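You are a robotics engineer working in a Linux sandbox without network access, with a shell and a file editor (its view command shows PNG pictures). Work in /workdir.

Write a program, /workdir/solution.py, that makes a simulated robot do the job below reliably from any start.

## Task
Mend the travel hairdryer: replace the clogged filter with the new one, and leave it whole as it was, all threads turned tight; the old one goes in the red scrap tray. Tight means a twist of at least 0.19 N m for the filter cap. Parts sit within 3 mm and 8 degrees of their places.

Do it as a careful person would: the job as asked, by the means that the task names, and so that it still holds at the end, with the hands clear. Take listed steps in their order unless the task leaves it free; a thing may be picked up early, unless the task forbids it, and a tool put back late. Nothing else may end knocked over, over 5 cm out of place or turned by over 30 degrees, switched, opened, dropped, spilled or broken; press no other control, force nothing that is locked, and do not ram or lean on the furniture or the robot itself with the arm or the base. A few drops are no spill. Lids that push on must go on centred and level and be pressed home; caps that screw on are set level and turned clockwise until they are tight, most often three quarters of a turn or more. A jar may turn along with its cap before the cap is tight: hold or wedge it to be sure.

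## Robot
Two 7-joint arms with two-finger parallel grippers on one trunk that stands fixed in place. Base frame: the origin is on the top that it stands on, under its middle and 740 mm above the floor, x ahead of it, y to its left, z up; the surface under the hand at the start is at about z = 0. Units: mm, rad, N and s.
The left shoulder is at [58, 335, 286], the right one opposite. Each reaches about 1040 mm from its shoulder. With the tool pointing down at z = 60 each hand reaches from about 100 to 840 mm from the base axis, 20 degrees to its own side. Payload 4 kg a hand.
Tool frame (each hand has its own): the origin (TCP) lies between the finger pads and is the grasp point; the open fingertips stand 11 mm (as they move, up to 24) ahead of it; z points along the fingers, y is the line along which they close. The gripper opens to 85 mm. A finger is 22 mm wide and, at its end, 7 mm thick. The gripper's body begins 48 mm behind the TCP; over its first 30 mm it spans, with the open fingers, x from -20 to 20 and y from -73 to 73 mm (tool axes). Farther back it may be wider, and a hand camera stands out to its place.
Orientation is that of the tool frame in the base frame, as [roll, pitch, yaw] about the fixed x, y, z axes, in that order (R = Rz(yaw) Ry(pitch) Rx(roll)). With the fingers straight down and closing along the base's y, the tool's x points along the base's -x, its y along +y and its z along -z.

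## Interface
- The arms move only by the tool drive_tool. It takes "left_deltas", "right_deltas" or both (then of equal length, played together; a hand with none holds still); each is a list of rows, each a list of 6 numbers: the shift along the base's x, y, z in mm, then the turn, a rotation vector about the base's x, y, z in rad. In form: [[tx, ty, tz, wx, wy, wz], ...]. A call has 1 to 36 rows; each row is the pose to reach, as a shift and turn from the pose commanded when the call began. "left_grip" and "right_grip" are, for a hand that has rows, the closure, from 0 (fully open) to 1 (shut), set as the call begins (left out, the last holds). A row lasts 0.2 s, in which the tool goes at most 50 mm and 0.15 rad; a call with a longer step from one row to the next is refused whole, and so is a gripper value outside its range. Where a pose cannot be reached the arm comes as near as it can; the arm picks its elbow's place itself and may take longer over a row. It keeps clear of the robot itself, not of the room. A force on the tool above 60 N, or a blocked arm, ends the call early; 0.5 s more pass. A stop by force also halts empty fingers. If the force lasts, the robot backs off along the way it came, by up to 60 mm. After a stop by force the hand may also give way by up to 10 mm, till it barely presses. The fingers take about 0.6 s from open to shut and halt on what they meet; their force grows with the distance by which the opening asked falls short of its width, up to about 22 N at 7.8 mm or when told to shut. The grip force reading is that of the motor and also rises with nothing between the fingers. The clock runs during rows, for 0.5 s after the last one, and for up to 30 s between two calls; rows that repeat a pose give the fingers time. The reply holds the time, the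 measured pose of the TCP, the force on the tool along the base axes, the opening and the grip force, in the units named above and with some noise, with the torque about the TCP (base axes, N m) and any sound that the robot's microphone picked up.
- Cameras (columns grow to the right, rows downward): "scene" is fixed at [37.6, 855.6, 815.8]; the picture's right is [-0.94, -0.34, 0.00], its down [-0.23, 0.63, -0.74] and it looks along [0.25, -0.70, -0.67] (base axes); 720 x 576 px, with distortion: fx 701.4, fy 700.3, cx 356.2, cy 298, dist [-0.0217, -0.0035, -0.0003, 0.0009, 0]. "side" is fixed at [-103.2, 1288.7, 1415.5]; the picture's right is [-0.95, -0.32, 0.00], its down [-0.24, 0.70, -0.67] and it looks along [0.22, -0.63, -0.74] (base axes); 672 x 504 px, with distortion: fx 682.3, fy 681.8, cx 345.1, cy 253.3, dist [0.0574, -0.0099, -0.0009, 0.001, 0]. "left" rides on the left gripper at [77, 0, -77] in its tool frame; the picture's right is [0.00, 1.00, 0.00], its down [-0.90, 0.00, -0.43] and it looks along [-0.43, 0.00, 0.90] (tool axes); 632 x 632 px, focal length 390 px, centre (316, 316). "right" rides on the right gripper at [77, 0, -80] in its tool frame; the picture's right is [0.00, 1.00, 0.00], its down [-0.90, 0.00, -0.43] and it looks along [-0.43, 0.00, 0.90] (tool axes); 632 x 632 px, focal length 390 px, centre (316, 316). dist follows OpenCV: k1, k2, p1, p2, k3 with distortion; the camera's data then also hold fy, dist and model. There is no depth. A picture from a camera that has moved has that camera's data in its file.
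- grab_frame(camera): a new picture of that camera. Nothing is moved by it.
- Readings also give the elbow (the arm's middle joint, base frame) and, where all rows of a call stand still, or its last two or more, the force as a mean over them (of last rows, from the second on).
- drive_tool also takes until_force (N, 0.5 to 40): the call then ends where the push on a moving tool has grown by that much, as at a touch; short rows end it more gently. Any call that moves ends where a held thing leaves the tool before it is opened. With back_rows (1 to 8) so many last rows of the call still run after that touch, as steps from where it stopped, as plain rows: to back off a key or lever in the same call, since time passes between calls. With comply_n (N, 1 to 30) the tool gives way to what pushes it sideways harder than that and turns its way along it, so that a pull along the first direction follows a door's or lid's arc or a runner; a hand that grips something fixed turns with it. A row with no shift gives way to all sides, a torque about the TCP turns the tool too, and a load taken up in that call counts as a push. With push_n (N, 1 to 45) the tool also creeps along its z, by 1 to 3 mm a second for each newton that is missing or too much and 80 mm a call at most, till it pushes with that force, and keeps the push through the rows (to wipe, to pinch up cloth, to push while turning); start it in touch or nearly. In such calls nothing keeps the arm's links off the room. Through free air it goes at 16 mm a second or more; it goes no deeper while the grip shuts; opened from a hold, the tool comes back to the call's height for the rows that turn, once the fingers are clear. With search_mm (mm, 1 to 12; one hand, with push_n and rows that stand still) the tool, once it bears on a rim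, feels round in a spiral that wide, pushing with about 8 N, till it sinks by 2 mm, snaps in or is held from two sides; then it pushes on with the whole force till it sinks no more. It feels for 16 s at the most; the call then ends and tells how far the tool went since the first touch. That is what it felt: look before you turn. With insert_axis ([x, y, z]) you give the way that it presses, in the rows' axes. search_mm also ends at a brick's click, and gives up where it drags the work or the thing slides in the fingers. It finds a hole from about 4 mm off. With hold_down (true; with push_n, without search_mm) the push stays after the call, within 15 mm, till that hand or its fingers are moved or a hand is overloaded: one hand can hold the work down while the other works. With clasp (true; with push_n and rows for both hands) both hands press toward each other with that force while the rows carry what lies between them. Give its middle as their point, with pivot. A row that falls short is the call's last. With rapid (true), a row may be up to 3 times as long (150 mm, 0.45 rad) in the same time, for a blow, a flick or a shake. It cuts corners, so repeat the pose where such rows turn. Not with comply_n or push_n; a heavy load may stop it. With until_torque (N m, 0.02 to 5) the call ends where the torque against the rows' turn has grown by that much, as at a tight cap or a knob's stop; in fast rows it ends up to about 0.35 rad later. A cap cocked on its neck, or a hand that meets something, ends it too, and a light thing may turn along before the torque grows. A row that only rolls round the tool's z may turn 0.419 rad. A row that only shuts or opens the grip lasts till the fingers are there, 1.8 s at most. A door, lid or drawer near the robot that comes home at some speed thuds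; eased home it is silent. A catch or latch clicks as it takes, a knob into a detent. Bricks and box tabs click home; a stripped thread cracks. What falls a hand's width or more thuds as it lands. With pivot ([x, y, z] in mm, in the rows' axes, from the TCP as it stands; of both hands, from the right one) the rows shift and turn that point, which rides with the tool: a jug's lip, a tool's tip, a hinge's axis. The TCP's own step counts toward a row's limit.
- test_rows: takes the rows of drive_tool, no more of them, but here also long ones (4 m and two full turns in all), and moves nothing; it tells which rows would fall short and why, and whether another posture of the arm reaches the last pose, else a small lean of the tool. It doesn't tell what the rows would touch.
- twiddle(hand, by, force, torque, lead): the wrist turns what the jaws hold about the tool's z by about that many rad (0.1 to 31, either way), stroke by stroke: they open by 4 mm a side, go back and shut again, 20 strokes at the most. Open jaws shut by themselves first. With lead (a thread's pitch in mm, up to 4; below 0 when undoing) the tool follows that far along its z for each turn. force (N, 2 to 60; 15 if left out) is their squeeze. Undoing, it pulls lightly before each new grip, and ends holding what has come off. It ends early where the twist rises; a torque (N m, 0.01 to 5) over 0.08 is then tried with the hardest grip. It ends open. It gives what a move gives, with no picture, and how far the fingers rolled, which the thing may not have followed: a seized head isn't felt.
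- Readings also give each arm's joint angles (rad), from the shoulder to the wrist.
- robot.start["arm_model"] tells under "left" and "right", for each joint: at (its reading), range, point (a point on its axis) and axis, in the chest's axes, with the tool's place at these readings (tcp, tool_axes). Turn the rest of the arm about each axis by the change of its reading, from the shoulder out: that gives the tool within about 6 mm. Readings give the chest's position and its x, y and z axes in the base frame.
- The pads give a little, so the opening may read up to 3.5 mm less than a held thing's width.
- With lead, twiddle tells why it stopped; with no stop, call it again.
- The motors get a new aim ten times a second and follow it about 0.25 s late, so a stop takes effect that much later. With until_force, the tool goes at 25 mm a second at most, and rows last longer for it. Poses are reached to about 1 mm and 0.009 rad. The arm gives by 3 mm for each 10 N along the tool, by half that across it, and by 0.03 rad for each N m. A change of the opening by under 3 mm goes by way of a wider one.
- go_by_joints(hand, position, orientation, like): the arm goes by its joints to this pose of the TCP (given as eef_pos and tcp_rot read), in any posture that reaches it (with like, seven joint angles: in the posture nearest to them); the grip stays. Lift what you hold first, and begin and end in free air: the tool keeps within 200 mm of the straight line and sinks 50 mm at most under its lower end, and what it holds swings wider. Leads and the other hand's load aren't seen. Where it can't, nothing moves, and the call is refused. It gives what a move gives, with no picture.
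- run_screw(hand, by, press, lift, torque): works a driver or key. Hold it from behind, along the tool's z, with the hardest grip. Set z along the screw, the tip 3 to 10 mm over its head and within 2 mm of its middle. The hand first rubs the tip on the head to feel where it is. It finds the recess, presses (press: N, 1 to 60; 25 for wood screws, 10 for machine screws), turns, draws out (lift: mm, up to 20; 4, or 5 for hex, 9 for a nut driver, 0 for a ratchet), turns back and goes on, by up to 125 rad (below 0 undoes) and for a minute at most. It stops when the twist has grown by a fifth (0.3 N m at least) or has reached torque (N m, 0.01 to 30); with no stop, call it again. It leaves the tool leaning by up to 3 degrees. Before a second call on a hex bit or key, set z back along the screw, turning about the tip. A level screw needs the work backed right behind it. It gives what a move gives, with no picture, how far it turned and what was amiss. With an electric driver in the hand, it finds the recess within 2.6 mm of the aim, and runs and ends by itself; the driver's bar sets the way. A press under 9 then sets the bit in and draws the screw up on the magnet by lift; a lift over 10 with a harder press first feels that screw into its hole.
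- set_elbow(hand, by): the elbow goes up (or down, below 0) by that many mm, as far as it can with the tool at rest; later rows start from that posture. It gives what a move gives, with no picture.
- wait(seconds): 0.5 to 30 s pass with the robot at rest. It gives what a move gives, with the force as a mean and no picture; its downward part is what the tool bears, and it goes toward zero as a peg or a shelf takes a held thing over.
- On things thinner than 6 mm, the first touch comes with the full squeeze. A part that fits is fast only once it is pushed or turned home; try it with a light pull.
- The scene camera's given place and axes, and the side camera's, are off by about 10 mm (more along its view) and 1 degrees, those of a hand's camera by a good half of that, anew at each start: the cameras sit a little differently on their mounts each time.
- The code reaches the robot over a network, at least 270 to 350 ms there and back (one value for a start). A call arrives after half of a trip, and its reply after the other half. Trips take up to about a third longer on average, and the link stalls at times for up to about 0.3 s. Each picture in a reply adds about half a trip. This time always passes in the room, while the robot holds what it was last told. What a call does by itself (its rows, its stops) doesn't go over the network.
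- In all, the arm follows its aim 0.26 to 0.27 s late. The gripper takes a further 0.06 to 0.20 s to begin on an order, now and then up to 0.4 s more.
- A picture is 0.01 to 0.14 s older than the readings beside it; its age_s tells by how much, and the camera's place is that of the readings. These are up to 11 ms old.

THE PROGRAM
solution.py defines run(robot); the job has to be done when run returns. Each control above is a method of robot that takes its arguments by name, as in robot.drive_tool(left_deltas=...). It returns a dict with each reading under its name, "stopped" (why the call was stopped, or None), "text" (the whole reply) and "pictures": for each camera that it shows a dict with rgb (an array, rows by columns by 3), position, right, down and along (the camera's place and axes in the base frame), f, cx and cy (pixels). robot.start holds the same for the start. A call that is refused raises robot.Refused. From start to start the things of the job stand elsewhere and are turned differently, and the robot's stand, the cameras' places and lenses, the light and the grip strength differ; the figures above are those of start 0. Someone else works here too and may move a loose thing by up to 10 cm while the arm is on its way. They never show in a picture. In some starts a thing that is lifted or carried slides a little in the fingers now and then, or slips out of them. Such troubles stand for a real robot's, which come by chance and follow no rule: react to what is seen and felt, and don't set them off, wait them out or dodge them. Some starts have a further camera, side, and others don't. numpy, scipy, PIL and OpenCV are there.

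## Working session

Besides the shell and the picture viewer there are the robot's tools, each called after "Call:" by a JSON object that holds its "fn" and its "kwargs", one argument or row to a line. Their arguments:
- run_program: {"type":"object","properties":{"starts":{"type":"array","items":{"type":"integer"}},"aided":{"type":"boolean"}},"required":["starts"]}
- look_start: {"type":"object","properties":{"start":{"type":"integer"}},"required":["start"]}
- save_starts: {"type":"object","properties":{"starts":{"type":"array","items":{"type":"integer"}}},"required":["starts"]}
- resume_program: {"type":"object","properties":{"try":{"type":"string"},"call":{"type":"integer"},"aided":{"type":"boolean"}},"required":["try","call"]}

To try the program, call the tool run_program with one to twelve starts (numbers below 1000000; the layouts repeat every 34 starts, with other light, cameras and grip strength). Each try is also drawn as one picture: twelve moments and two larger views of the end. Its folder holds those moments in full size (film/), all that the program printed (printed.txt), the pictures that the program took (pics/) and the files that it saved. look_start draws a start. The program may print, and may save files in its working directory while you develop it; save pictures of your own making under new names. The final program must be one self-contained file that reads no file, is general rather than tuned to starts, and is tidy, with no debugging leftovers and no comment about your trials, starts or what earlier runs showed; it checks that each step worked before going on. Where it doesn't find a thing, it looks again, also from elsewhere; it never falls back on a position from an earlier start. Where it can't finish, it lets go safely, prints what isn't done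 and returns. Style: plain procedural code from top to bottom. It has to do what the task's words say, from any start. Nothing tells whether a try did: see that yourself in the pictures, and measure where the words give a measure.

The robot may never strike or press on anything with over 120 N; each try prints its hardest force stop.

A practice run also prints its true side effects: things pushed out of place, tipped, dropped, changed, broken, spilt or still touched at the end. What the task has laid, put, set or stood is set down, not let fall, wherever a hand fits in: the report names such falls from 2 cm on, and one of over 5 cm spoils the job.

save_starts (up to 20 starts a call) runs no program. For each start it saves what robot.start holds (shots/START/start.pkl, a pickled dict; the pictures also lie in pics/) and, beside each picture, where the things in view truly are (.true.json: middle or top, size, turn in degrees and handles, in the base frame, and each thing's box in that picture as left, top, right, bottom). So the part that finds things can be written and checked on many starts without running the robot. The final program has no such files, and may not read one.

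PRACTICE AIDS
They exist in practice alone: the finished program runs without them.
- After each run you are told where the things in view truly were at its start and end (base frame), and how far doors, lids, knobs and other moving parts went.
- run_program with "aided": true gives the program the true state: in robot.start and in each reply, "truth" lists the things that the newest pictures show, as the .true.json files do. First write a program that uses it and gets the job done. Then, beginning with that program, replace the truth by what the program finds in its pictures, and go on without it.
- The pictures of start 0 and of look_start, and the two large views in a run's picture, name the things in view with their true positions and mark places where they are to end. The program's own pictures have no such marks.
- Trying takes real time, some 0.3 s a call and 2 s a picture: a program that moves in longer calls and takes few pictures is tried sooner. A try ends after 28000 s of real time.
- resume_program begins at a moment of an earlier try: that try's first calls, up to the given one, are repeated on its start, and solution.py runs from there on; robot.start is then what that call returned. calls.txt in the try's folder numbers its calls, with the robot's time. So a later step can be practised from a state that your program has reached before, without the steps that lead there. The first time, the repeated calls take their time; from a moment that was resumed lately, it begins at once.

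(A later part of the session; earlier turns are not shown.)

Call:
{"fn": "run_program", "kwargs": {
  "starts": [3400,3401,3402,3403,3404,3405,3406,3407,3408,3409,3410,3411]
}}

```text
start 3400: the program ran to its end; ended at 418 s after 172 calls; force stops 0; side effects: none; picture: runs/033_start3400/film.png
truly, at the start (base frame, mm): new filter middle [302.0, 376.0, 11.0], turned -34.0 degrees; filter cap middle [203.0, 303.0, 151.0], turned 0.0 degrees; clogged filter middle [203.0, 303.0, 149.0], turned 0.0 degrees; scrap tray top [225.0, 138.0, 4.0], turned -98.0 degrees; long pin row middle [265.0, -17.0, 14.0], turned -94.0 degrees; long pin row middle [265.0, -62.0, 14.0], turned -90.0 degrees; short pin row middle [265.0, -107.0, 14.0], turned -86.0 degrees; dryer leaflet middle [566.0, 179.0, 133.0], turned -95.0 degrees; travel dryer middle [268.0, 303.0, 77.0], turned 0.0 degrees; long pin row middle [265.0, -152.0, 14.0], turned -94.0 degrees; long pin row middle [182.0, -37.0, 14.0], turned -94.0 degrees; red scrap tray middle [225.0, 138.0, 13.0], turned -98.0 degrees; short pin row middle [265.0, -197.0, 14.0], turned -90.0 degrees; brush body middle [182.0, -197.0, 7.0], turned -90.0 degrees; long pin row middle [265.0, -242.0, 14.0], turned -86.0 degrees; hairbrush leaflet middle [581.0, -267.0, 133.0], turned -90.0 degrees
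truly, at the end (base frame, mm): new filter middle [205.0, 304.0, 149.0], turned 149.0 degrees; filter cap middle [204.0, 303.0, 151.0], turned -14.0 degrees; clogged filter middle [226.0, 139.0, 15.0], turned -41.0 degrees; scrap tray top [225.0, 138.0, 4.0], turned -98.0 degrees; travel dryer middle [269.0, 304.0, 77.0], turned 0.0 degrees; red scrap tray middle [225.0, 138.0, 13.0], turned -98.0 degrees; dryer leaflet middle [566.0, 179.0, 133.0], turned -95.0 degrees; long pin row middle [265.0, -17.0, 14.0], turned -94.0 degrees; long pin row middle [182.0, -37.0, 14.0], turned -94.0 degrees
Setback: the new filter has to be taken again from straight above
Setback: the cap is not where it was

start 3401: the program ran to its end; ended at 350 s after 127 calls; force stops 0; side effects: none; picture: runs/033_start3401/film.png
truly, at the start (base frame, mm): new filter middle [165.0, 219.0, 11.0], turned 170.0 degrees; filter cap middle [203.0, 303.0, 151.0], turned 0.0 degrees; clogged filter middle [203.0, 303.0, 149.0], turned 0.0 degrees; scrap tray top [175.0, 101.0, 4.0], turned -87.0 degrees; dryer leaflet middle [508.0, 188.0, 133.0], turned -88.0 degrees; travel dryer middle [268.0, 303.0, 77.0], turned 0.0 degrees; long pin row middle [265.0, -17.0, 14.0], turned -94.0 degrees; long pin row middle [265.0, -62.0, 14.0], turned -90.0 degrees; short pin row middle [265.0, -107.0, 14.0], turned -86.0 degrees; red scrap tray middle [175.0, 101.0, 13.0], turned -87.0 degrees; long pin row middle [182.0, -37.0, 14.0], turned -94.0 degrees
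truly, at the end (base frame, mm): new filter middle [204.0, 304.0, 149.0], turned -2.0 degrees; filter cap middle [204.0, 304.0, 151.0], turned -2.0 degrees; clogged filter middle [174.0, 103.0, 15.0], turned -42.0 degrees; scrap tray top [175.0, 101.0, 4.0], turned -87.0 degrees; travel dryer middle [269.0, 304.0, 77.0], turned 0.0 degrees; red scrap tray middle [175.0, 101.0, 13.0], turned -87.0 degrees; dryer leaflet middle [508.0, 188.0, 133.0], turned -88.0 degrees; long pin row middle [265.0, -17.0, 14.0], turned -94.0 degrees; long pin row middle [182.0, -37.0, 14.0], turned -94.0 degrees

start 3402: the program ran to its end; ended at 339 s after 123 calls; force stops 0; side effects: none; picture: runs/033_start3402/film.png
truly, at the start (base frame, mm): new filter middle [347.0, 215.0, 11.0], turned -56.0 degrees; filter cap middle [253.0, 303.0, 151.0], turned 0.0 degrees; clogged filter middle [253.0, 303.0, 149.0], turned 0.0 degrees; scrap tray top [218.0, 134.0, 4.0], turned -82.0 degrees; long pin row middle [315.0, -17.0, 14.0], turned -94.0 degrees; long pin row middle [315.0, -62.0, 14.0], turned -90.0 degrees; short pin row middle [315.0, -107.0, 14.0], turned -86.0 degrees; travel dryer middle [318.0, 303.0, 77.0], turned 0.0 degrees; long pin row middle [232.0, -37.0, 14.0], turned -94.0 degrees; long pin row middle [315.0, -152.0, 14.0], turned -94.0 degrees; red scrap tray middle [218.0, 134.0, 13.0], turned -82.0 degrees; dryer leaflet middle [633.0, 189.0, 133.0], turned -90.0 degrees; short pin row middle [315.0, -197.0, 14.0], turned -90.0 degrees; brush body middle [232.0, -197.0, 7.0], turned -90.0 degrees; long pin row middle [315.0, -242.0, 14.0], turned -86.0 degrees
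truly, at the end (base frame, mm): new filter middle [255.0, 303.0, 149.0], turned 88.0 degrees; filter cap middle [254.0, 303.0, 151.0], turned -6.0 degrees; clogged filter middle [217.0, 136.0, 15.0], turned -64.0 degrees; scrap tray top [218.0, 134.0, 4.0], turned -82.0 degrees; travel dryer middle [319.0, 303.0, 77.0], turned 0.0 degrees; red scrap tray middle [218.0, 134.0, 13.0], turned -82.0 degrees; long pin row middle [315.0, -17.0, 14.0], turned -94.0 degrees; long pin row middle [232.0, -37.0, 14.0], turned -94.0 degrees; dryer leaflet middle [633.0, 189.0, 133.0], turned -90.0 degrees

start 3403: the program ran to its end; ended at 338 s after 122 calls; force stops 0; side effects: none; picture: runs/033_start3403/film.png
truly, at the start (base frame, mm): new filter middle [39.0, 584.0, 11.0], turned 145.0 degrees; filter cap middle [153.0, 553.0, 151.0], turned 0.0 degrees; clogged filter middle [153.0, 553.0, 149.0], turned 0.0 degrees; scrap tray top [207.0, 389.0, 4.0], turned -149.0 degrees; hairbrush leaflet middle [531.0, -17.0, 133.0], turned -90.0 degrees; travel dryer middle [218.0, 553.0, 77.0], turned 0.0 degrees; short pin row middle [215.0, 53.0, 14.0], turned -90.0 degrees; long pin row middle [215.0, 8.0, 14.0], turned -86.0 degrees; long pin row middle [215.0, 98.0, 14.0], turned -94.0 degrees; short pin row middle [215.0, 143.0, 14.0], turned -86.0 degrees; brush grip middle [213.0, -85.0, 9.0], turned -85.0 degrees; long pin row middle [215.0, 188.0, 14.0], turned -90.0 degrees; long pin row middle [215.0, 233.0, 14.0], turned -94.0 degrees; brush body middle [132.0, 53.0, 7.0], turned -90.0 degrees
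truly, at the end (base frame, mm): new filter middle [155.0, 553.0, 149.0], turned 101.0 degrees; filter cap middle [154.0, 553.0, 151.0], turned -1.0 degrees; clogged filter middle [209.0, 392.0, 15.0], turned 59.0 degrees; scrap tray top [207.0, 390.0, 4.0], turned -149.0 degrees; travel dryer middle [219.0, 553.0, 77.0], turned 0.0 degrees; red scrap tray middle [207.0, 390.0, 13.0], turned -149.0 degrees; dryer leaflet middle [490.0, 441.0, 133.0], turned -91.0 degrees; peg block middle [207.0, -192.0, 10.0], turned -90.0 degrees; long pin row middle [215.0, 233.0, 14.0], turned -94.0 degrees; long pin row middle [132.0, 213.0, 14.0], turned -94.0 degrees

start 3404: the program ran to its end; ended at 345 s after 133 calls; force stops 0; side effects: none; picture: runs/033_start3404/film.png
truly, at the start (base frame, mm): new filter middle [328.0, 190.0, 11.0], turned 65.0 degrees; filter cap middle [203.0, 303.0, 151.0], turned 0.0 degrees; clogged filter middle [203.0, 303.0, 149.0], turned 0.0 degrees; scrap tray top [153.0, 185.0, 4.0], turned -99.0 degrees; dryer leaflet middle [525.0, 192.0, 133.0], turned -91.0 degrees; long pin row middle [265.0, -17.0, 14.0], turned -94.0 degrees; long pin row middle [265.0, -62.0, 14.0], turned -90.0 degrees; short pin row middle [265.0, -107.0, 14.0], turned -86.0 degrees; long pin row middle [182.0, -37.0, 14.0], turned -94.0 degrees; travel dryer middle [268.0, 303.0, 77.0], turned 0.0 degrees; long pin row middle [265.0, -152.0, 14.0], turned -94.0 degrees; short pin row middle [265.0, -197.0, 14.0], turned -90.0 degrees; red scrap tray middle [153.0, 185.0, 13.0], turned -99.0 degrees; brush body middle [182.0, -197.0, 7.0], turned -90.0 degrees; long pin row middle [265.0, -242.0, 14.0], turned -86.0 degrees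; hairbrush leaflet middle [581.0, -267.0, 133.0], turned -90.0 degrees
truly, at the end (base frame, mm): new filter middle [205.0, 303.0, 149.0], turned -43.0 degrees; filter cap middle [204.0, 303.0, 151.0], turned 8.0 degrees; clogged filter middle [153.0, 186.0, 15.0], turned -52.0 degrees; scrap tray top [153.0, 185.0, 4.0], turned -99.0 degrees; travel dryer middle [269.0, 303.0, 77.0], turned 0.0 degrees; red scrap tray middle [153.0, 185.0, 13.0], turned -99.0 degrees; dryer leaflet middle [525.0, 192.0, 133.0], turned -91.0 degrees; long pin row middle [265.0, -17.0, 14.0], turned -94.0 degrees; long pin row middle [182.0, -37.0, 14.0], turned -94.0 degrees
Setback: the cap is not where it was

start 3405: the program ran to its end; ended at 320 s after 121 calls; force stops 0; side effects: none; picture: runs/033_start3405/film.png
truly, at the start (base frame, mm): new filter middle [64.0, 586.0, 11.0], turned -123.0 degrees; filter cap middle [153.0, 553.0, 151.0], turned 0.0 degrees; clogged filter middle [153.0, 553.0, 149.0], turned 0.0 degrees; scrap tray top [204.0, 422.0, 4.0], turned -159.0 degrees; hairbrush leaflet middle [531.0, -17.0, 133.0], turned -90.0 degrees; travel dryer middle [218.0, 553.0, 77.0], turned 0.0 degrees; long pin row middle [215.0, 98.0, 14.0], turned -94.0 degrees; short pin row middle [215.0, 53.0, 14.0], turned -90.0 degrees; short pin row middle [215.0, 143.0, 14.0], turned -86.0 degrees; long pin row middle [215.0, 8.0, 14.0], turned -86.0 degrees; long pin row middle [215.0, 188.0, 14.0], turned -90.0 degrees; long pin row middle [215.0, 233.0, 14.0], turned -94.0 degrees; brush grip middle [213.0, -85.0, 9.0], turned -85.0 degrees; dryer leaflet middle [531.0, 433.0, 133.0], turned -90.0 degrees
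truly, at the end (base frame, mm): new filter middle [154.0, 553.0, 149.0], turned -175.0 degrees; filter cap middle [153.0, 553.0, 151.0], turned -2.0 degrees; clogged filter middle [207.0, 419.0, 15.0], turned 71.0 degrees; scrap tray top [204.0, 422.0, 4.0], turned -159.0 degrees; travel dryer middle [219.0, 552.0, 77.0], turned -1.0 degrees; red scrap tray middle [204.0, 422.0, 13.0], turned -159.0 degrees; peg block middle [207.0, -192.0, 10.0], turned -90.0 degrees; long pin row middle [215.0, 233.0, 14.0], turned -94.0 degrees; dryer leaflet middle [531.0, 433.0, 133.0], turned -90.0 degrees; long pin row middle [132.0, 213.0, 14.0], turned -94.0 degrees

start 3406: the program ran to its end; ended at 331 s after 133 calls; force stops 0; side effects: none; picture: runs/033_start3406/film.png
truly, at the start (base frame, mm): new filter middle [330.0, 428.0, 11.0], turned -6.0 degrees; filter cap middle [153.0, 553.0, 151.0], turned 0.0 degrees; clogged filter middle [153.0, 553.0, 149.0], turned 0.0 degrees; scrap tray top [200.0, 403.0, 4.0], turned -96.0 degrees; hairbrush leaflet middle [531.0, -17.0, 133.0], turned -90.0 degrees; travel dryer middle [218.0, 553.0, 77.0], turned 0.0 degrees; short pin row middle [215.0, 53.0, 14.0], turned -90.0 degrees; long pin row middle [215.0, 98.0, 14.0], turned -94.0 degrees; long pin row middle [215.0, 8.0, 14.0], turned -86.0 degrees; short pin row middle [215.0, 143.0, 14.0], turned -86.0 degrees; long pin row middle [215.0, 188.0, 14.0], turned -90.0 degrees; brush grip middle [213.0, -85.0, 9.0], turned -85.0 degrees; long pin row middle [215.0, 233.0, 14.0], turned -94.0 degrees; brush body middle [132.0, 53.0, 7.0], turned -90.0 degrees; long pin row middle [132.0, 213.0, 14.0], turned -94.0 degrees
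truly, at the end (base frame, mm): new filter middle [154.0, 553.0, 149.0], turned 26.0 degrees; filter cap middle [154.0, 553.0, 151.0], turned 0.0 degrees; clogged filter middle [205.0, 398.0, 15.0], turned -70.0 degrees; scrap tray top [199.0, 403.0, 4.0], turned -96.0 degrees; travel dryer middle [219.0, 553.0, 77.0], turned 0.0 degrees; red scrap tray middle [199.0, 403.0, 13.0], turned -96.0 degrees; dryer leaflet middle [513.0, 436.0, 133.0], turned -92.0 degrees; peg block middle [207.0, -192.0, 10.0], turned -90.0 degrees; long pin row middle [215.0, 233.0, 14.0], turned -94.0 degrees; long pin row middle [132.0, 213.0, 14.0], turned -94.0 degrees

start 3407: the program ran to its end; ended at 310 s after 111 calls; force stops 0; side effects: none; picture: runs/033_start3407/film.png
truly, at the start (base frame, mm): new filter middle [334.0, 229.0, 11.0], turned -91.0 degrees; filter cap middle [203.0, 303.0, 151.0], turned 0.0 degrees; clogged filter middle [203.0, 303.0, 149.0], turned 0.0 degrees; scrap tray top [178.0, 127.0, 4.0], turned -79.0 degrees; long pin row middle [265.0, -17.0, 14.0], turned -94.0 degrees; long pin row middle [265.0, -62.0, 14.0], turned -90.0 degrees; short pin row middle [265.0, -107.0, 14.0], turned -86.0 degrees; dryer leaflet middle [582.0, 189.0, 133.0], turned -90.0 degrees; long pin row middle [265.0, -152.0, 14.0], turned -94.0 degrees; long pin row middle [182.0, -37.0, 14.0], turned -94.0 degrees; red scrap tray middle [178.0, 127.0, 13.0], turned -79.0 degrees; short pin row middle [265.0, -197.0, 14.0], turned -90.0 degrees; travel dryer middle [268.0, 303.0, 77.0], turned 0.0 degrees; brush body middle [182.0, -197.0, 7.0], turned -90.0 degrees; long pin row middle [265.0, -242.0, 14.0], turned -86.0 degrees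; hairbrush leaflet middle [581.0, -267.0, 133.0], turned -90.0 degrees
truly, at the end (base frame, mm): new filter middle [203.0, 303.0, 149.0], turned 22.0 degrees; filter cap middle [204.0, 303.0, 151.0], turned -2.0 degrees; clogged filter middle [180.0, 124.0, 15.0], turned -26.0 degrees; scrap tray top [178.0, 127.0, 4.0], turned -79.0 degrees; travel dryer middle [269.0, 303.0, 77.0], turned 0.0 degrees; red scrap tray middle [178.0, 127.0, 13.0], turned -79.0 degrees; long pin row middle [265.0, -17.0, 14.0], turned -94.0 degrees; dryer leaflet middle [582.0, 189.0, 133.0], turned -90.0 degrees; long pin row middle [182.0, -37.0, 14.0], turned -94.0 degrees

start 3408: the program ran to its end; ended at 427 s after 207 calls; force stops 0; side effects: none; picture: runs/033_start3408/film.png
truly, at the start (base frame, mm): new filter middle [333.0, 185.0, 11.0], turned -98.0 degrees; filter cap middle [203.0, 303.0, 151.0], turned 0.0 degrees; clogged filter middle [203.0, 303.0, 149.0], turned 0.0 degrees; scrap tray top [210.0, 138.0, 4.0], turned -104.0 degrees; long pin row middle [265.0, -17.0, 14.0], turned -94.0 degrees; long pin row middle [265.0, -62.0, 14.0], turned -90.0 degrees; short pin row middle [265.0, -107.0, 14.0], turned -86.0 degrees; dryer leaflet middle [575.0, 174.0, 133.0], turned -88.0 degrees; travel dryer middle [268.0, 303.0, 77.0], turned 0.0 degrees; long pin row middle [265.0, -152.0, 14.0], turned -94.0 degrees; long pin row middle [182.0, -37.0, 14.0], turned -94.0 degrees; red scrap tray middle [210.0, 138.0, 13.0], turned -104.0 degrees; short pin row middle [265.0, -197.0, 14.0], turned -90.0 degrees; brush body middle [182.0, -197.0, 7.0], turned -90.0 degrees; long pin row middle [265.0, -242.0, 14.0], turned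 -86.0 degrees; hairbrush leaflet middle [581.0, -267.0, 133.0], turned -90.0 degrees
truly, at the end (base frame, mm): new filter middle [204.0, 303.0, 149.0], turned 150.0 degrees; filter cap middle [204.0, 303.0, 151.0], turned -15.0 degrees; clogged filter middle [210.0, 138.0, 15.0], turned 121.0 degrees; scrap tray top [210.0, 138.0, 4.0], turned -104.0 degrees; travel dryer middle [269.0, 303.0, 77.0], turned 0.0 degrees; red scrap tray middle [210.0, 138.0, 13.0], turned -104.0 degrees; long pin row middle [265.0, -17.0, 14.0], turned -94.0 degrees; dryer leaflet middle [575.0, 174.0, 133.0], turned -88.0 degrees; long pin row middle [182.0, -37.0, 14.0], turned -94.0 degrees

start 3409: the program ran to its end; ended at 428 s after 169 calls; force stops 0; side effects: none; picture: runs/033_start3409/film.png
truly, at the start (base frame, mm): new filter middle [301.0, 376.0, 11.0], turned -95.0 degrees; filter cap middle [203.0, 303.0, 151.0], turned 0.0 degrees; clogged filter middle [203.0, 303.0, 149.0], turned 0.0 degrees; scrap tray top [230.0, 184.0, 4.0], turned 113.0 degrees; dryer leaflet middle [569.0, 181.0, 133.0], turned -87.0 degrees; long pin row middle [265.0, -17.0, 14.0], turned -94.0 degrees; long pin row middle [265.0, -62.0, 14.0], turned -90.0 degrees; short pin row middle [265.0, -107.0, 14.0], turned -86.0 degrees; travel dryer middle [268.0, 303.0, 77.0], turned 0.0 degrees; long pin row middle [182.0, -37.0, 14.0], turned -94.0 degrees; long pin row middle [265.0, -152.0, 14.0], turned -94.0 degrees; red scrap tray middle [230.0, 184.0, 13.0], turned 113.0 degrees; short pin row middle [265.0, -197.0, 14.0], turned -90.0 degrees
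truly, at the end (base frame, mm): new filter middle [204.0, 302.0, 149.0], turned 19.0 degrees; filter cap middle [204.0, 303.0, 151.0], turned -2.0 degrees; clogged filter middle [231.0, 185.0, 15.0], turned -15.0 degrees; scrap tray top [230.0, 184.0, 4.0], turned 113.0 degrees; travel dryer middle [269.0, 303.0, 77.0], turned 0.0 degrees; red scrap tray middle [230.0, 184.0, 13.0], turned 113.0 degrees; dryer leaflet middle [569.0, 181.0, 133.0], turned -87.0 degrees; long pin row middle [265.0, -17.0, 14.0], turned -94.0 degrees; long pin row middle [182.0, -37.0, 14.0], turned -94.0 degrees
Setback: the new filter has to be taken again from straight above
Setback: the new filter is not where it was

start 3410: the program ran to its end; ended at 323 s after 122 calls; force stops 0; side effects: none; picture: runs/033_start3410/film.png
truly, at the start (base frame, mm): new filter middle [316.0, 215.0, 11.0], turned -120.0 degrees; filter cap middle [203.0, 303.0, 151.0], turned 0.0 degrees; clogged filter middle [203.0, 303.0, 149.0], turned 0.0 degrees; scrap tray top [178.0, 188.0, 4.0], turned -69.0 degrees; dryer leaflet middle [573.0, 178.0, 133.0], turned -91.0 degrees; travel dryer middle [268.0, 303.0, 77.0], turned 0.0 degrees; long pin row middle [265.0, -17.0, 14.0], turned -94.0 degrees; long pin row middle [265.0, -62.0, 14.0], turned -90.0 degrees; short pin row middle [265.0, -107.0, 14.0], turned -86.0 degrees; hairbrush leaflet middle [581.0, -267.0, 133.0], turned -90.0 degrees
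truly, at the end (base frame, mm): new filter middle [204.0, 302.0, 149.0], turned -8.0 degrees; filter cap middle [204.0, 303.0, 151.0], turned 0.0 degrees; clogged filter middle [180.0, 189.0, 15.0], turned -25.0 degrees; scrap tray top [178.0, 188.0, 4.0], turned -69.0 degrees; travel dryer middle [269.0, 303.0, 77.0], turned 0.0 degrees; red scrap tray middle [178.0, 188.0, 13.0], turned -69.0 degrees; long pin row middle [265.0, -17.0, 14.0], turned -94.0 degrees; dryer leaflet middle [573.0, 178.0, 133.0], turned -91.0 degrees; long pin row middle [182.0, -37.0, 14.0], turned -94.0 degrees

start 3411: the program ran to its end; ended at 309 s after 110 calls; force stops 0; side effects: none; picture: runs/033_start3411/film.png
truly, at the start (base frame, mm): new filter middle [271.0, 221.0, 11.0], turned 87.0 degrees; filter cap middle [203.0, 303.0, 151.0], turned 0.0 degrees; clogged filter middle [203.0, 303.0, 149.0], turned 0.0 degrees; scrap tray top [121.0, 165.0, 4.0], turned -10.0 degrees; dryer leaflet middle [557.0, 189.0, 133.0], turned -90.0 degrees; long pin row middle [265.0, -17.0, 14.0], turned -94.0 degrees; long pin row middle [265.0, -62.0, 14.0], turned -90.0 degrees; travel dryer middle [268.0, 303.0, 77.0], turned 0.0 degrees; short pin row middle [265.0, -107.0, 14.0], turned -86.0 degrees; long pin row middle [182.0, -37.0, 14.0], turned -94.0 degrees; long pin row middle [265.0, -152.0, 14.0], turned -94.0 degrees; short pin row middle [265.0, -197.0, 14.0], turned -90.0 degrees; red scrap tray middle [121.0, 165.0, 13.0], turned -10.0 degrees; brush body middle [182.0, -197.0, 7.0], turned -90.0 degrees; long pin row middle [265.0, -242.0, 14.0], turned -86.0 degrees; hairbrush leaflet middle [581.0, -267.0, 133.0], turned -90.0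 degrees
truly, at the end (base frame, mm): new filter middle [204.0, 303.0, 149.0], turned -166.0 degrees; filter cap middle [204.0, 303.0, 151.0], turned -1.0 degrees; clogged filter middle [119.0, 165.0, 15.0], turned 26.0 degrees; scrap tray top [121.0, 165.0, 4.0], turned -10.0 degrees; travel dryer middle [269.0, 303.0, 77.0], turned 0.0 degrees; red scrap tray middle [121.0, 165.0, 13.0], turned -10.0 degrees; dryer leaflet middle [557.0, 189.0, 133.0], turned -90.0 degrees; long pin row middle [265.0, -17.0, 14.0], turned -94.0 degrees; long pin row middle [182.0, -37.0, 14.0], turned -94.0 degrees
```

```bash
cd /workdir && ls && wc -l prog.py solution.py && ls runs | tail -15
```

```text
__pycache__
aided.py
devlib.py
devtail.py
droptail.py
e1.py
e10.py
e11.py
e12.py
e13.py
e14.py
e15.py
e16.py
e17.py
e18.py
e19.py
e2.py
e20.py
e21.py
e22.py
e23.py
e24.py
e25.py
e26.py
e27.py
e28.py
e3.py
e30.py
e4.py
e5.py
e6.py
e7.py
e8.py
e9.py
edit.py
exptail.py
fe.py
gm.py
gp.py
kin.py
lg.py
mont.py
my
patch1.py
pics
prog.py
prog_v027.py
prog_v1.py
prog_v2.py
runlib.py
runs
shots
solution.py
st.py
start0
summ.py
summ2.py
tl.py
tumbletail.py
vis.py
vis0.py
  1141 prog.py
  1187 solution.py
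  2328 total
032_start2020
032_start2023
032_start304
033_start3400
033_start3401
033_start3402
033_start3403
033_start3404
033_start3405
033_start3406
033_start3407
033_start3408
033_start3409
033_start3410
033_start3411
```

```bash
cd /workdir && sed -n 1,420p prog.py
```

```text
"""Replace the clogged filter of the travel hairdryer and screw its cap back on tight.

The hand cameras find the round parts by their concentric edges and are calibrated on the
cap.  Each step looks before it acts, checks its result and is tried again after a setback.
Lengths are in mm and angles in rad, in the base frame.
"""
from types import SimpleNamespace

import cv2
import numpy as np
from scipy.ndimage import map_coordinates
from scipy.optimize import least_squares, minimize
from scipy.spatial.transform import Rotation

HANDS = ("left", "right")
UP = np.array([0.0, 0.0, 1.0])
PINCH = np.array([0.0, 0.0, 15.0])  # where the fingertips bear on a part, in the tool frame
WRIST = 309.5  # from the TCP back to the wrist
CARRY_Z, AIM_Z, LOOK_Z, SURVEY_Z = 220.0, 260.0, 300.0, 400.0
NECK_Z = 144.0  # top of the dryer's threaded neck
TRAY_FLOOR, TRAY_RIM, TRAY_SIZE = 4.0, 25.0, (108.0, 83.0)
LEANS = np.radians([0, 8, -8, 16, -16, 24, -24, 32, -32, -41, -50])
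STEEPEST = np.radians([-58, 32])  # the leans at which the hand still clears the table
MOUNT_SPREAD = np.array([4.0, 4.0, 4.0, 0.01, 0.01, 0.01])
TIGHT = 0.35  # N m

# seat: height of the underside in the dryer; pinch: depth of the grasp under the top face;
# rings: radii of the edges on the top face; chance: the ring score that other things reach;
# faintest: the part's own score in poor light; tone: brightness of the face against the table;
# contrast: its brightness against the part's own rim.
CAP = SimpleNamespace(name="cap", radius=28.5, height=31.5, seat=135.0, pinch=20.0,
                      rings=(4.9, 8.35, 10.0, 12.85, 14.5, 17.35, 19.05, 21.7),
                      chance=0.4, faintest=0.45, tone=(0.0, 0.85), contrast=(0.6, 9.0))
NEW = SimpleNamespace(name="new filter", radius=19.0, height=22.0, seat=138.0, pinch=7.5,
                      rings=(16.3, 19.1),
                      chance=0.9, faintest=0.75, tone=(0.6, 9.0), contrast=(0.66, 9.0))
OLD = SimpleNamespace(name="clogged filter", radius=19.0, height=22.0, seat=138.0, pinch=7.5,
                      rings=(16.3, 19.1),
                      chance=0.9, faintest=0.75, tone=(0.2, 1.5), contrast=(0.0, 0.8))
WELL = SimpleNamespace(name="empty well", radius=19.0, height=0.0, seat=137.2,
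                       rings=(5.0, 6.2, 10.0, 11.2, 15.0, 16.2),
                       chance=0.9, faintest=0.75, tone=(0.0, 1.5), contrast=(0.0, 99.0))
# What shows of a part that stands on its head: the cap's grille from within, the filter's wider
# rim; lead is the least ratio of its ring score to that of the top face.
UNDERSIDE = {CAP.name: SimpleNamespace(**{**vars(CAP), "height": 2.0, "lead": 0.88}),
             NEW.name: SimpleNamespace(**{**vars(NEW), "rings": (15.1, 19.1), "lead": 1.15})}

job = SimpleNamespace()


class Setback(Exception):
    """Something is not as it should be; the step starts over."""


# ---------------------------------------------------------------- geometry

def unit(angle):
    return np.array([np.cos(angle), np.sin(angle), 0.0])


def wrap(angle):
    return (angle + np.pi) % (2 * np.pi) - np.pi


def apart(a, b):
    """Horizontal distance between two points."""
    return float(np.hypot(a[0] - b[0], a[1] - b[1]))


def bearing(origin, p):
    return np.arctan2(p[1] - origin[1], p[0] - origin[0])


def at_height(p, z):
    return np.array([p[0], p[1], z])


def frame(yaw, lean=0.0):
    """Tool axes with the fingers down, the camera toward yaw and the hand leaning that way."""
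    return Rotation.from_euler("xyz", [np.pi, lean, yaw]).as_matrix()


def yaw_and_lean(axes):
    return np.arctan2(axes[1, 1], axes[0, 1]) + np.pi / 2, np.arcsin(-axes[2, 0])


# ---------------------------------------------------------------- pictures

def look(hand):
    pic = job.robot.grab_frame(camera=hand)["pictures"][hand]
    return SimpleNamespace(
        hand=hand, rgb=pic["rgb"], eye=np.array(pic["position"], float), f=pic["f"],
        axes=np.column_stack([pic["right"], pic["down"], pic["along"]]),
        lens=np.array([[pic["f"], 0, pic["cx"]], [0, pic["f"], pic["cy"]], [0, 0, 1]]),
        tone=np.median(pic["rgb"][:370:4, ::4]))


def camera(shot, mount=None):
    """Place and axes of the camera, corrected for how it really sits on its mount."""
    mount = job.mount[shot.hand] if mount is None else mount
    return shot.eye + shot.axes @ mount[:3], shot.axes @ Rotation.from_rotvec(mount[3:]).as_matrix()


def flatten(shot, middle, half, res):
    """The picture as a map of the level plane through middle: columns along x, rows along y."""
    eye, axes = camera(shot)
    n = int(half / res)
    corner = middle - [n * res, n * res, 0]
    warp = shot.lens @ axes.T @ np.column_stack([[res, 0, 0], [0, res, 0], corner - eye])
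    flags = cv2.INTER_CUBIC | cv2.WARP_INVERSE_MAP
    return np.float32(cv2.warpPerspective(shot.rgb, warp, (2 * n + 1, 2 * n + 1), flags=flags))


def footprint(shot, z):
    """Middle, half width and resolution of what the picture shows of the plane at z."""
    eye, axes = camera(shot)
    ray = axes @ [0, -0.15, 1]
    res = (eye[2] - z) / shot.f
    return eye + ray * (z - eye[2]) / ray[2], 420 * res, res


def off_centre(shot, p):
    """How far p is from the part of the picture that the fingers leave free."""
    eye, axes = camera(shot)
    ray = axes.T @ (p - eye)
    return np.linalg.norm(ray / np.linalg.norm(ray) - [0, -0.2, 0.98])


def edge_field(flat):
    """Edges as complex numbers of twice their direction, evened out for local contrast."""
    smooth = cv2.GaussianBlur(np.sqrt(flat * 255), (0, 0), 1.0)
    slope = (cv2.Sobel(smooth, -1, 1, 0) + 1j * cv2.Sobel(smooth, -1, 0, 1)) / 8
    power = cv2.GaussianBlur((abs(slope) ** 2).mean(2), (0, 0), 4)
    return (slope ** 2).mean(2) / (power + 2.25)


def blur(field, sigma):
    return cv2.GaussianBlur(field.real, (0, 0), sigma) + 1j * cv2.GaussianBlur(field.imag, (0, 0), sigma)


def pixel_offsets(n):
    return np.arange(-n, n + 1) + 1j * np.arange(-n, n + 1)[:, None]


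def ring_map(field, radii):
    """For each pixel, how well the edges around it follow circles of these radii."""
    offsets = pixel_offsets(int(max(radii)) + 4)
    weight = sum(np.exp(-0.5 * (abs(offsets) - r) ** 2) for r in radii)
    kernel = weight / weight.sum() * np.exp(2j * np.angle(offsets))
    return sum(cv2.filter2D(np.float32(f), -1, k, borderType=cv2.BORDER_CONSTANT)
               for f, k in ((field.real, kernel.real), (field.imag, kernel.imag)))


def measure(shot, part, guess, reach, rise):
    """Fit the part's top face within reach of guess, and within rise of its height.

    In the result, level is the face's middle if it is at the guessed height, and top is
    that middle with the height taken from the apparent size.
    """
    eye, axes = camera(shot)
    ray = guess - eye
    res = 0.9 * np.linalg.norm(ray) / shot.f
    flat = flatten(shot, guess, reach + 1.3 * part.radius + 6 * res, res)
    field, radii = edge_field(flat), np.array(part.rings) / res
    n, k = len(flat) // 2, int(reach / res) + 1
    starts = []
    spread = rise / -ray[2]
    for scale in np.linspace(1 - spread, 1 + spread, 2 * int(np.ceil(spread * radii[-1])) + 1):
        scores = ring_map(field, radii * scale)[n - k:n + k + 1, n - k:n + k + 1]
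        row, col = np.unravel_index(scores.argmax(), scores.shape)
        starts.append((scores.max(), [col - k, row - k, scale * radii[-1], scale * radii[-1]]))
    start = np.array(max(starts)[1])

    circles = np.concatenate([r / part.rings[-1] * np.exp(1j * np.arange(0, 2 * np.pi, 0.8 / r))
                              for r in part.rings])
    heading = np.exp(1j * bearing(eye, guess))
    normals = np.conj(circles * heading / abs(circles)) ** 2
    smooth = blur(field, 0.7)

    def misfit(v):
        z = complex(n + v[0], n + v[1]) + heading * (v[2] * circles.real + 1j * v[3] * circles.imag)
        return -(map_coordinates(smooth, [z.imag, z.real], order=1) * normals).real.mean()

    play = np.array([2.5, 2.5, 0.15 * start[2], 0.08 * start[3]])
    options = dict(initial_simplex=np.vstack([start, start + 0.7 * np.eye(4)]), xatol=0.02, fatol=1e-3)
    fit = minimize(misfit, start, method="Nelder-Mead", options=options,
                   bounds=list(zip(start - play, start + play)))
    x, y, along, across = fit.x
    level = guess + [x * res, y * res, 0]
    top = eye + (level - eye) * radii[-1] / across
    offsets = (pixel_offsets(n) - complex(x, y)) * part.rings[-1] / across
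    r = abs(offsets)
    wires = (field * np.exp(-2j * np.angle(offsets))).real[(r > 4) & (r < 12)].mean()
    face, rim = np.median(flat[r < 14]), np.median(flat[abs(r - 17.7) < 0.5 + res / 2])
    oval = abs(along / across - 1)
    return SimpleNamespace(
        shot=shot, level=level, top=top, in_camera=axes.T @ (top - eye), score=-fit.fun,
        oval=oval, tilt=oval / max(apart(level, eye) / -ray[2], 0.3),
        wires=wires, tone=face / shot.tone, contrast=face / (rim + 1))


def shows(seen, part):
    """Whether the part is where it is expected, be it in shadow or partly hidden."""
    return seen.score > part.faintest and seen.oval < 0.15 and (part is WELL or seen.wires < 0.65)


def resembles(seen, part):
    """Whether something found anywhere looks like this part and no other."""
    return (shows(seen, part) and seen.score > part.chance + 0.05
            and part.tone[0] <= seen.tone < part.tone[1]
            and part.contrast[0] <= seen.contrast < part.contrast[1])


def accounted_for(p):
    """Whether something else is known to be at this place, or a close look found nothing there."""
    cluttered = (job.first_places and min(apart(p, q) for q in job.first_places) > 130
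                 and bare_table(job.survey, at_height(p, 0.0), 20, 2.0)[10, 10] < 8)
    return cluttered or any(apart(p, q) < 20 for q in [*job.place.values(), *job.vacant])


def behind_dryer(seen):
    """Whether the line of sight to something passes through the dryer's top."""
    eye, ray = seen.shot.eye, seen.level - seen.shot.eye
    return job.first_places and apart(eye + ray * (NEW.seat + NEW.height - eye[2]) / ray[2], job.axis) < 25


def candidates(shot, part, z):
    """The places in one picture where the part may have its top face at height z."""
    middle, half, res = footprint(shot, z)
    scores = ring_map(edge_field(flatten(shot, middle, half, res)), np.array(part.rings) / res)
    n, found = len(scores) // 2, []
    for _ in range(5):
        row, col = np.unravel_index(scores.argmax(), scores.shape)
        cv2.circle(scores, (int(col), int(row)), int(part.radius / res), 0, -1)
        seen = measure(shot, part, middle + [(col - n) * res, (row - n) * res, 0], reach=3, rise=15)
        if resembles(seen, part) and not accounted_for(seen.level) and not behind_dryer(seen):
            found.append(seen)
    return found


def find_round(shots, part, z):
    """The sightings of the part on which the pictures agree best; empty if there is doubt."""
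    views = [candidates(shot, part, z) for shot in shots]
    best, evidence = [], 0.45
    for first in sum(views, []):
        near = ([s for s in view if apart(s.level, first.level) < 28] for view in views)
        group = [max(n, key=lambda s: s.score) for n in near if n]
        total = sum(s.score - part.chance for s in group)
        if total > evidence:
            best, evidence = group, total
    return best


def is_red(flat):
    return flat[..., 0] > 1.5 * flat[..., 1:].max(2) + 5


def find_tray(shots, tolerance):
    """Middle and yaw of the red outline nearest to the tray in size, or None."""
    best = None
    for shot in shots:
        middle, half, res = footprint(shot, 0.0)
        flats = [flatten(shot, at_height(middle, z), half, res) for z in (0.0, TRAY_RIM)]
        red = is_red(flats[0]) & is_red(flats[1])
        for outline in cv2.findContours(np.uint8(red), cv2.RETR_EXTERNAL, cv2.CHAIN_APPROX_SIMPLE)[0]:
            centre, size, turn = cv2.minAreaRect(outline)
            misfit = abs(np.sort(size)[::-1] * res - TRAY_SIZE).sum()
            if misfit < tolerance:
                tolerance = misfit
                best = SimpleNamespace(
                    middle=at_height(middle[:2] + (np.array(centre) - len(red) // 2) * res, TRAY_FLOOR),
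                    yaw=np.radians(turn + 90 * (size[1] > size[0])))
    return best


def handle_yaw(shots):
    """Direction from the dryer's axis in which all pictures show its teal and black handle."""
    votes = 1.0
    for shot in shots:
        flat = flatten(shot, at_height(job.axis, 130.0), 150, 2.0)
        dark = np.float32((flat[..., 0] < 0.5 * shot.tone) & (flat.max(2) > 0))
        rays = cv2.warpPolar(dark, (75, 180), (75, 75), 75, cv2.INTER_LINEAR)[:, 20:70].mean(1)
        votes = votes * (0.2 + np.mean([np.roll(rays, k) for k in range(-5, 6)], axis=0))
    return np.radians(2.0 * np.argmax(votes))


def bare_table(shots, middle, half, res):
    """Map of the radius of plain table or tray that at least one picture shows around each point."""
    bare = 0.0
    for shot in shots:
        flat = cv2.GaussianBlur(flatten(shot, middle, half, res), (0, 0), 1.0)
        smooth = cv2.morphologyEx(flat, cv2.MORPH_GRADIENT, np.ones((3, 3))).max(2) < 0.12 * shot.tone
        plain = (smooth & (flat.min(2) > 0.45 * shot.tone) & (flat.max(2) < 1.5 * shot.tone)) | is_red(flat)
        bare = np.maximum(bare, cv2.distanceTransform(np.uint8(plain), cv2.DIST_L2, 3))
    return res * np.minimum(bare, 100)


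def bare_map(half, step):
    """Points on the table around the dryer, and the radius of bare table at each in the survey."""
    bare = bare_table(job.survey, at_height(job.axis, 0.0), half, 2.0)[::step // 2, ::step // 2]
    x, y = np.meshgrid(*[c + np.arange(-half, half + 1, step) for c in job.axis[:2]])
    return np.dstack([x, y, np.zeros_like(x)]), bare


def front_edge():
    """How far ahead the open table reaches beside the dryer; from there a leaflet slopes up."""
    points, bare = bare_map(400, 2)
    ends = np.where(bare > 31, points[..., 0] + 31, 0).max(1)
    inward = (job.axis[1] - points[:, 0, 1]) * np.sign(job.axis[1])
    known = max(end[0] + wall[2] for wall in obstacles() for end in wall[:2])
    return max(np.percentile(ends[(inward > 0) & (inward < 250)], 75) - 5, known)


def outline_scores(shot, field, part, middles, yaw):
    """For middles close together: how well the edges follow the part lying with its axis along yaw."""
    eye, axes = camera(shot)

    def pixels(points):
        rays = (points - eye) @ axes @ shot.lens.T
        return np.float32(rays[:, :2] / rays[:, 2:])

    turns = np.arange(0, 2 * np.pi, np.pi / 12)[:, None]
    rim = middles.mean(0) + part.radius * (np.cos(turns) * unit(yaw + np.pi / 2) + np.sin(turns) * UP)
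    rims = np.vstack([rim + end * part.height * unit(yaw) for end in (-0.5, 0.5)])
    corners = cv2.convexHull(pixels(rims))[:, 0] @ [1, 1j]
    sides, shifts = np.roll(corners, -1) - corners, pixels(middles) @ [1, 1j]
    z = corners + sides * np.linspace(0.1, 0.9, 5)[:, None] + (shifts - shifts.mean())[:, None, None]
    edges = map_coordinates(field, [z.imag, z.real], order=1).mean(1)
    return -(edges @ (np.conj(sides) ** 2 / abs(sides))).real / abs(sides).sum()


def new_things(shots, part):
    """Places that were bare in the survey and are covered in all of these pictures, likeliest first."""
    half, res = 450, 2.0
    middle = at_height(job.axis, part.radius)
    in_view = sum(flatten(shot, middle, half, res).max(2) > 0 for shot in shots) >= 2
    covered = in_view & (bare_table(shots, middle, half, res) < 3)
    covered &= bare_table(job.survey, at_height(middle, 0.0), half, res) > 4
    sigma = part.radius / res / 2
    blobs = cv2.GaussianBlur(np.float32(covered), (0, 0), sigma)
    blobs -= cv2.GaussianBlur(blobs, (0, 0), 2 * sigma)
    for _ in range(8):
        row, col = np.unravel_index(blobs.argmax(), blobs.shape)
        cv2.circle(blobs, (int(col), int(row)), int(3 * sigma), 0, -1)
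        yield middle + [col * res - half, row * res - half, 0]


def find_lying(shots, part):
    """Middle and axis of the part if the pictures show it lying on its side, else None."""
    fields = [blur(edge_field(np.float32(shot.rgb)), 1.3) for shot in shots]
    grid = np.mgrid[-8:9, -8:9, 0:1].reshape(3, -1).T
    best, evidence = None, 0.95
    for middle in new_things(shots, part):
        views, yaw = sorted(zip(shots, fields), key=lambda view: off_centre(view[0], middle))[:3], 0.0
        for step, turn in ((3.0, np.pi / 13), (0.7, 0.03)):
            middles, yaws = middle + step * grid, yaw + turn * np.arange(-6, 7)
            scores = np.mean([[outline_scores(*view, part, middles, y) for y in yaws] for view in views], 0)
            row, col = np.unravel_index(scores.argmax(), scores.shape)
            yaw, middle = yaws[row], middles[col]
        if scores.max() > evidence and not accounted_for(middle):
            best, evidence = (middle, unit(yaw)), scores.max()
    return best


def calibrate():
    """Fit the camera mounts so that the sightings in each group agree; return the groups' places."""
    guesses = np.array([group[0].level for group in job.sightings])

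    def errors(v):
        mounts = dict(zip(HANDS, v[:12].reshape(2, 6) * MOUNT_SPREAD))
        places = v[12:].reshape(-1, 3)
        out = [v[:12], (places[:, 2] - guesses[:, 2]) / 0.3]
        for place, group in zip(places, job.sightings):
            for seen in group:
                eye, axes = camera(seen.shot, mounts[seen.shot.hand])
                due = axes.T @ (place - eye)
                distance, by_size = np.linalg.norm(due), np.linalg.norm(seen.in_camera)
                out.append((due - seen.in_camera * distance / by_size) / (0.2 + 0.001 * distance))
                out.append([(distance - by_size) / (0.3 + (distance / 170) ** 4)])
        return np.concatenate(out)

    fit = least_squares(errors, np.r_[np.zeros(12), guesses.ravel()], loss="soft_l1", f_scale=2.0)
    job.mount = dict(zip(HANDS, fit.x[:12].reshape(2, 6) * MOUNT_SPREAD))
    return fit.x[12:].reshape(-1, 3)


# ---------------------------------------------------------------- room for the hand

def hand_points(opening):
    """Points on the outside of fingers, gripper, wrist and camera, in the tool frame."""
    h = opening / 2
    fingers = [(x, y, z) for x in (-11, 0, 11) for y, z in ((h, 21), (h + 8, 21), (h + 10, 0), (h + 16, -15))]
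    body = [(x, y, z) for x in (-20, 20) for y, z in ((h + 24, -30), (63 + h / 4, -48), (63 + h / 4, -78))]
    wrist = [(r * np.cos(a), r * np.sin(a), z) for a in np.arange(7) * np.pi / 6
             for r, z in ((30, -48), (40, -75), (42, -105), (45, -140), (46, -190), (46, -240), (46, -300))]
    lens = [(x, 20, z) for x in (55, 80, 105) for z in (-65, -100)]
    bracket = [(x, y, z) for x in (45, 90) for y in (0, 45) for z in (-145, -175)]
    half = np.array(fingers + body + wrist + lens + bracket, float)
    return np.vstack([half, half * [1, -1, 1]])


def obstacles(skip=None):
    """What stands on the table, each as an upright wall: its two ends, half thickness and height."""
    axis, along = job.axis, unit(job.handle)
    walls = [(axis, axis + length * along, thickness, height) for length, thickness, height
             in ((145, 24, 125), (85, 24, 140), (0, 33, 170), (85, 48, 10))]
    walls += [(s, s, 62, 340) for s in job.shoulder.values()] + [(0 * UP, 0 * UP, 70, 1000)]
    walls += [(p, p, 20, 30) for p in job.blocked]
    if job.tray:
        a, b = TRAY_SIZE[0] / 2 * unit(job.tray.yaw), TRAY_SIZE[1] / 2 * unit(job.tray.yaw + np.pi / 2)
        corners = job.tray.middle + np.array([a + b, a - b, -a - b, b - a])
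        walls += [(corners[i], corners[i - 1], 2, TRAY_RIM) for i in range(4)]
    for part in (CAP, NEW, OLD):
        if part is not skip and part.name in job.place:
            top = job.place[part.name]
            walls.append((top, top, part.radius, top[2]))
    return walls


def clearance(points, walls):
```

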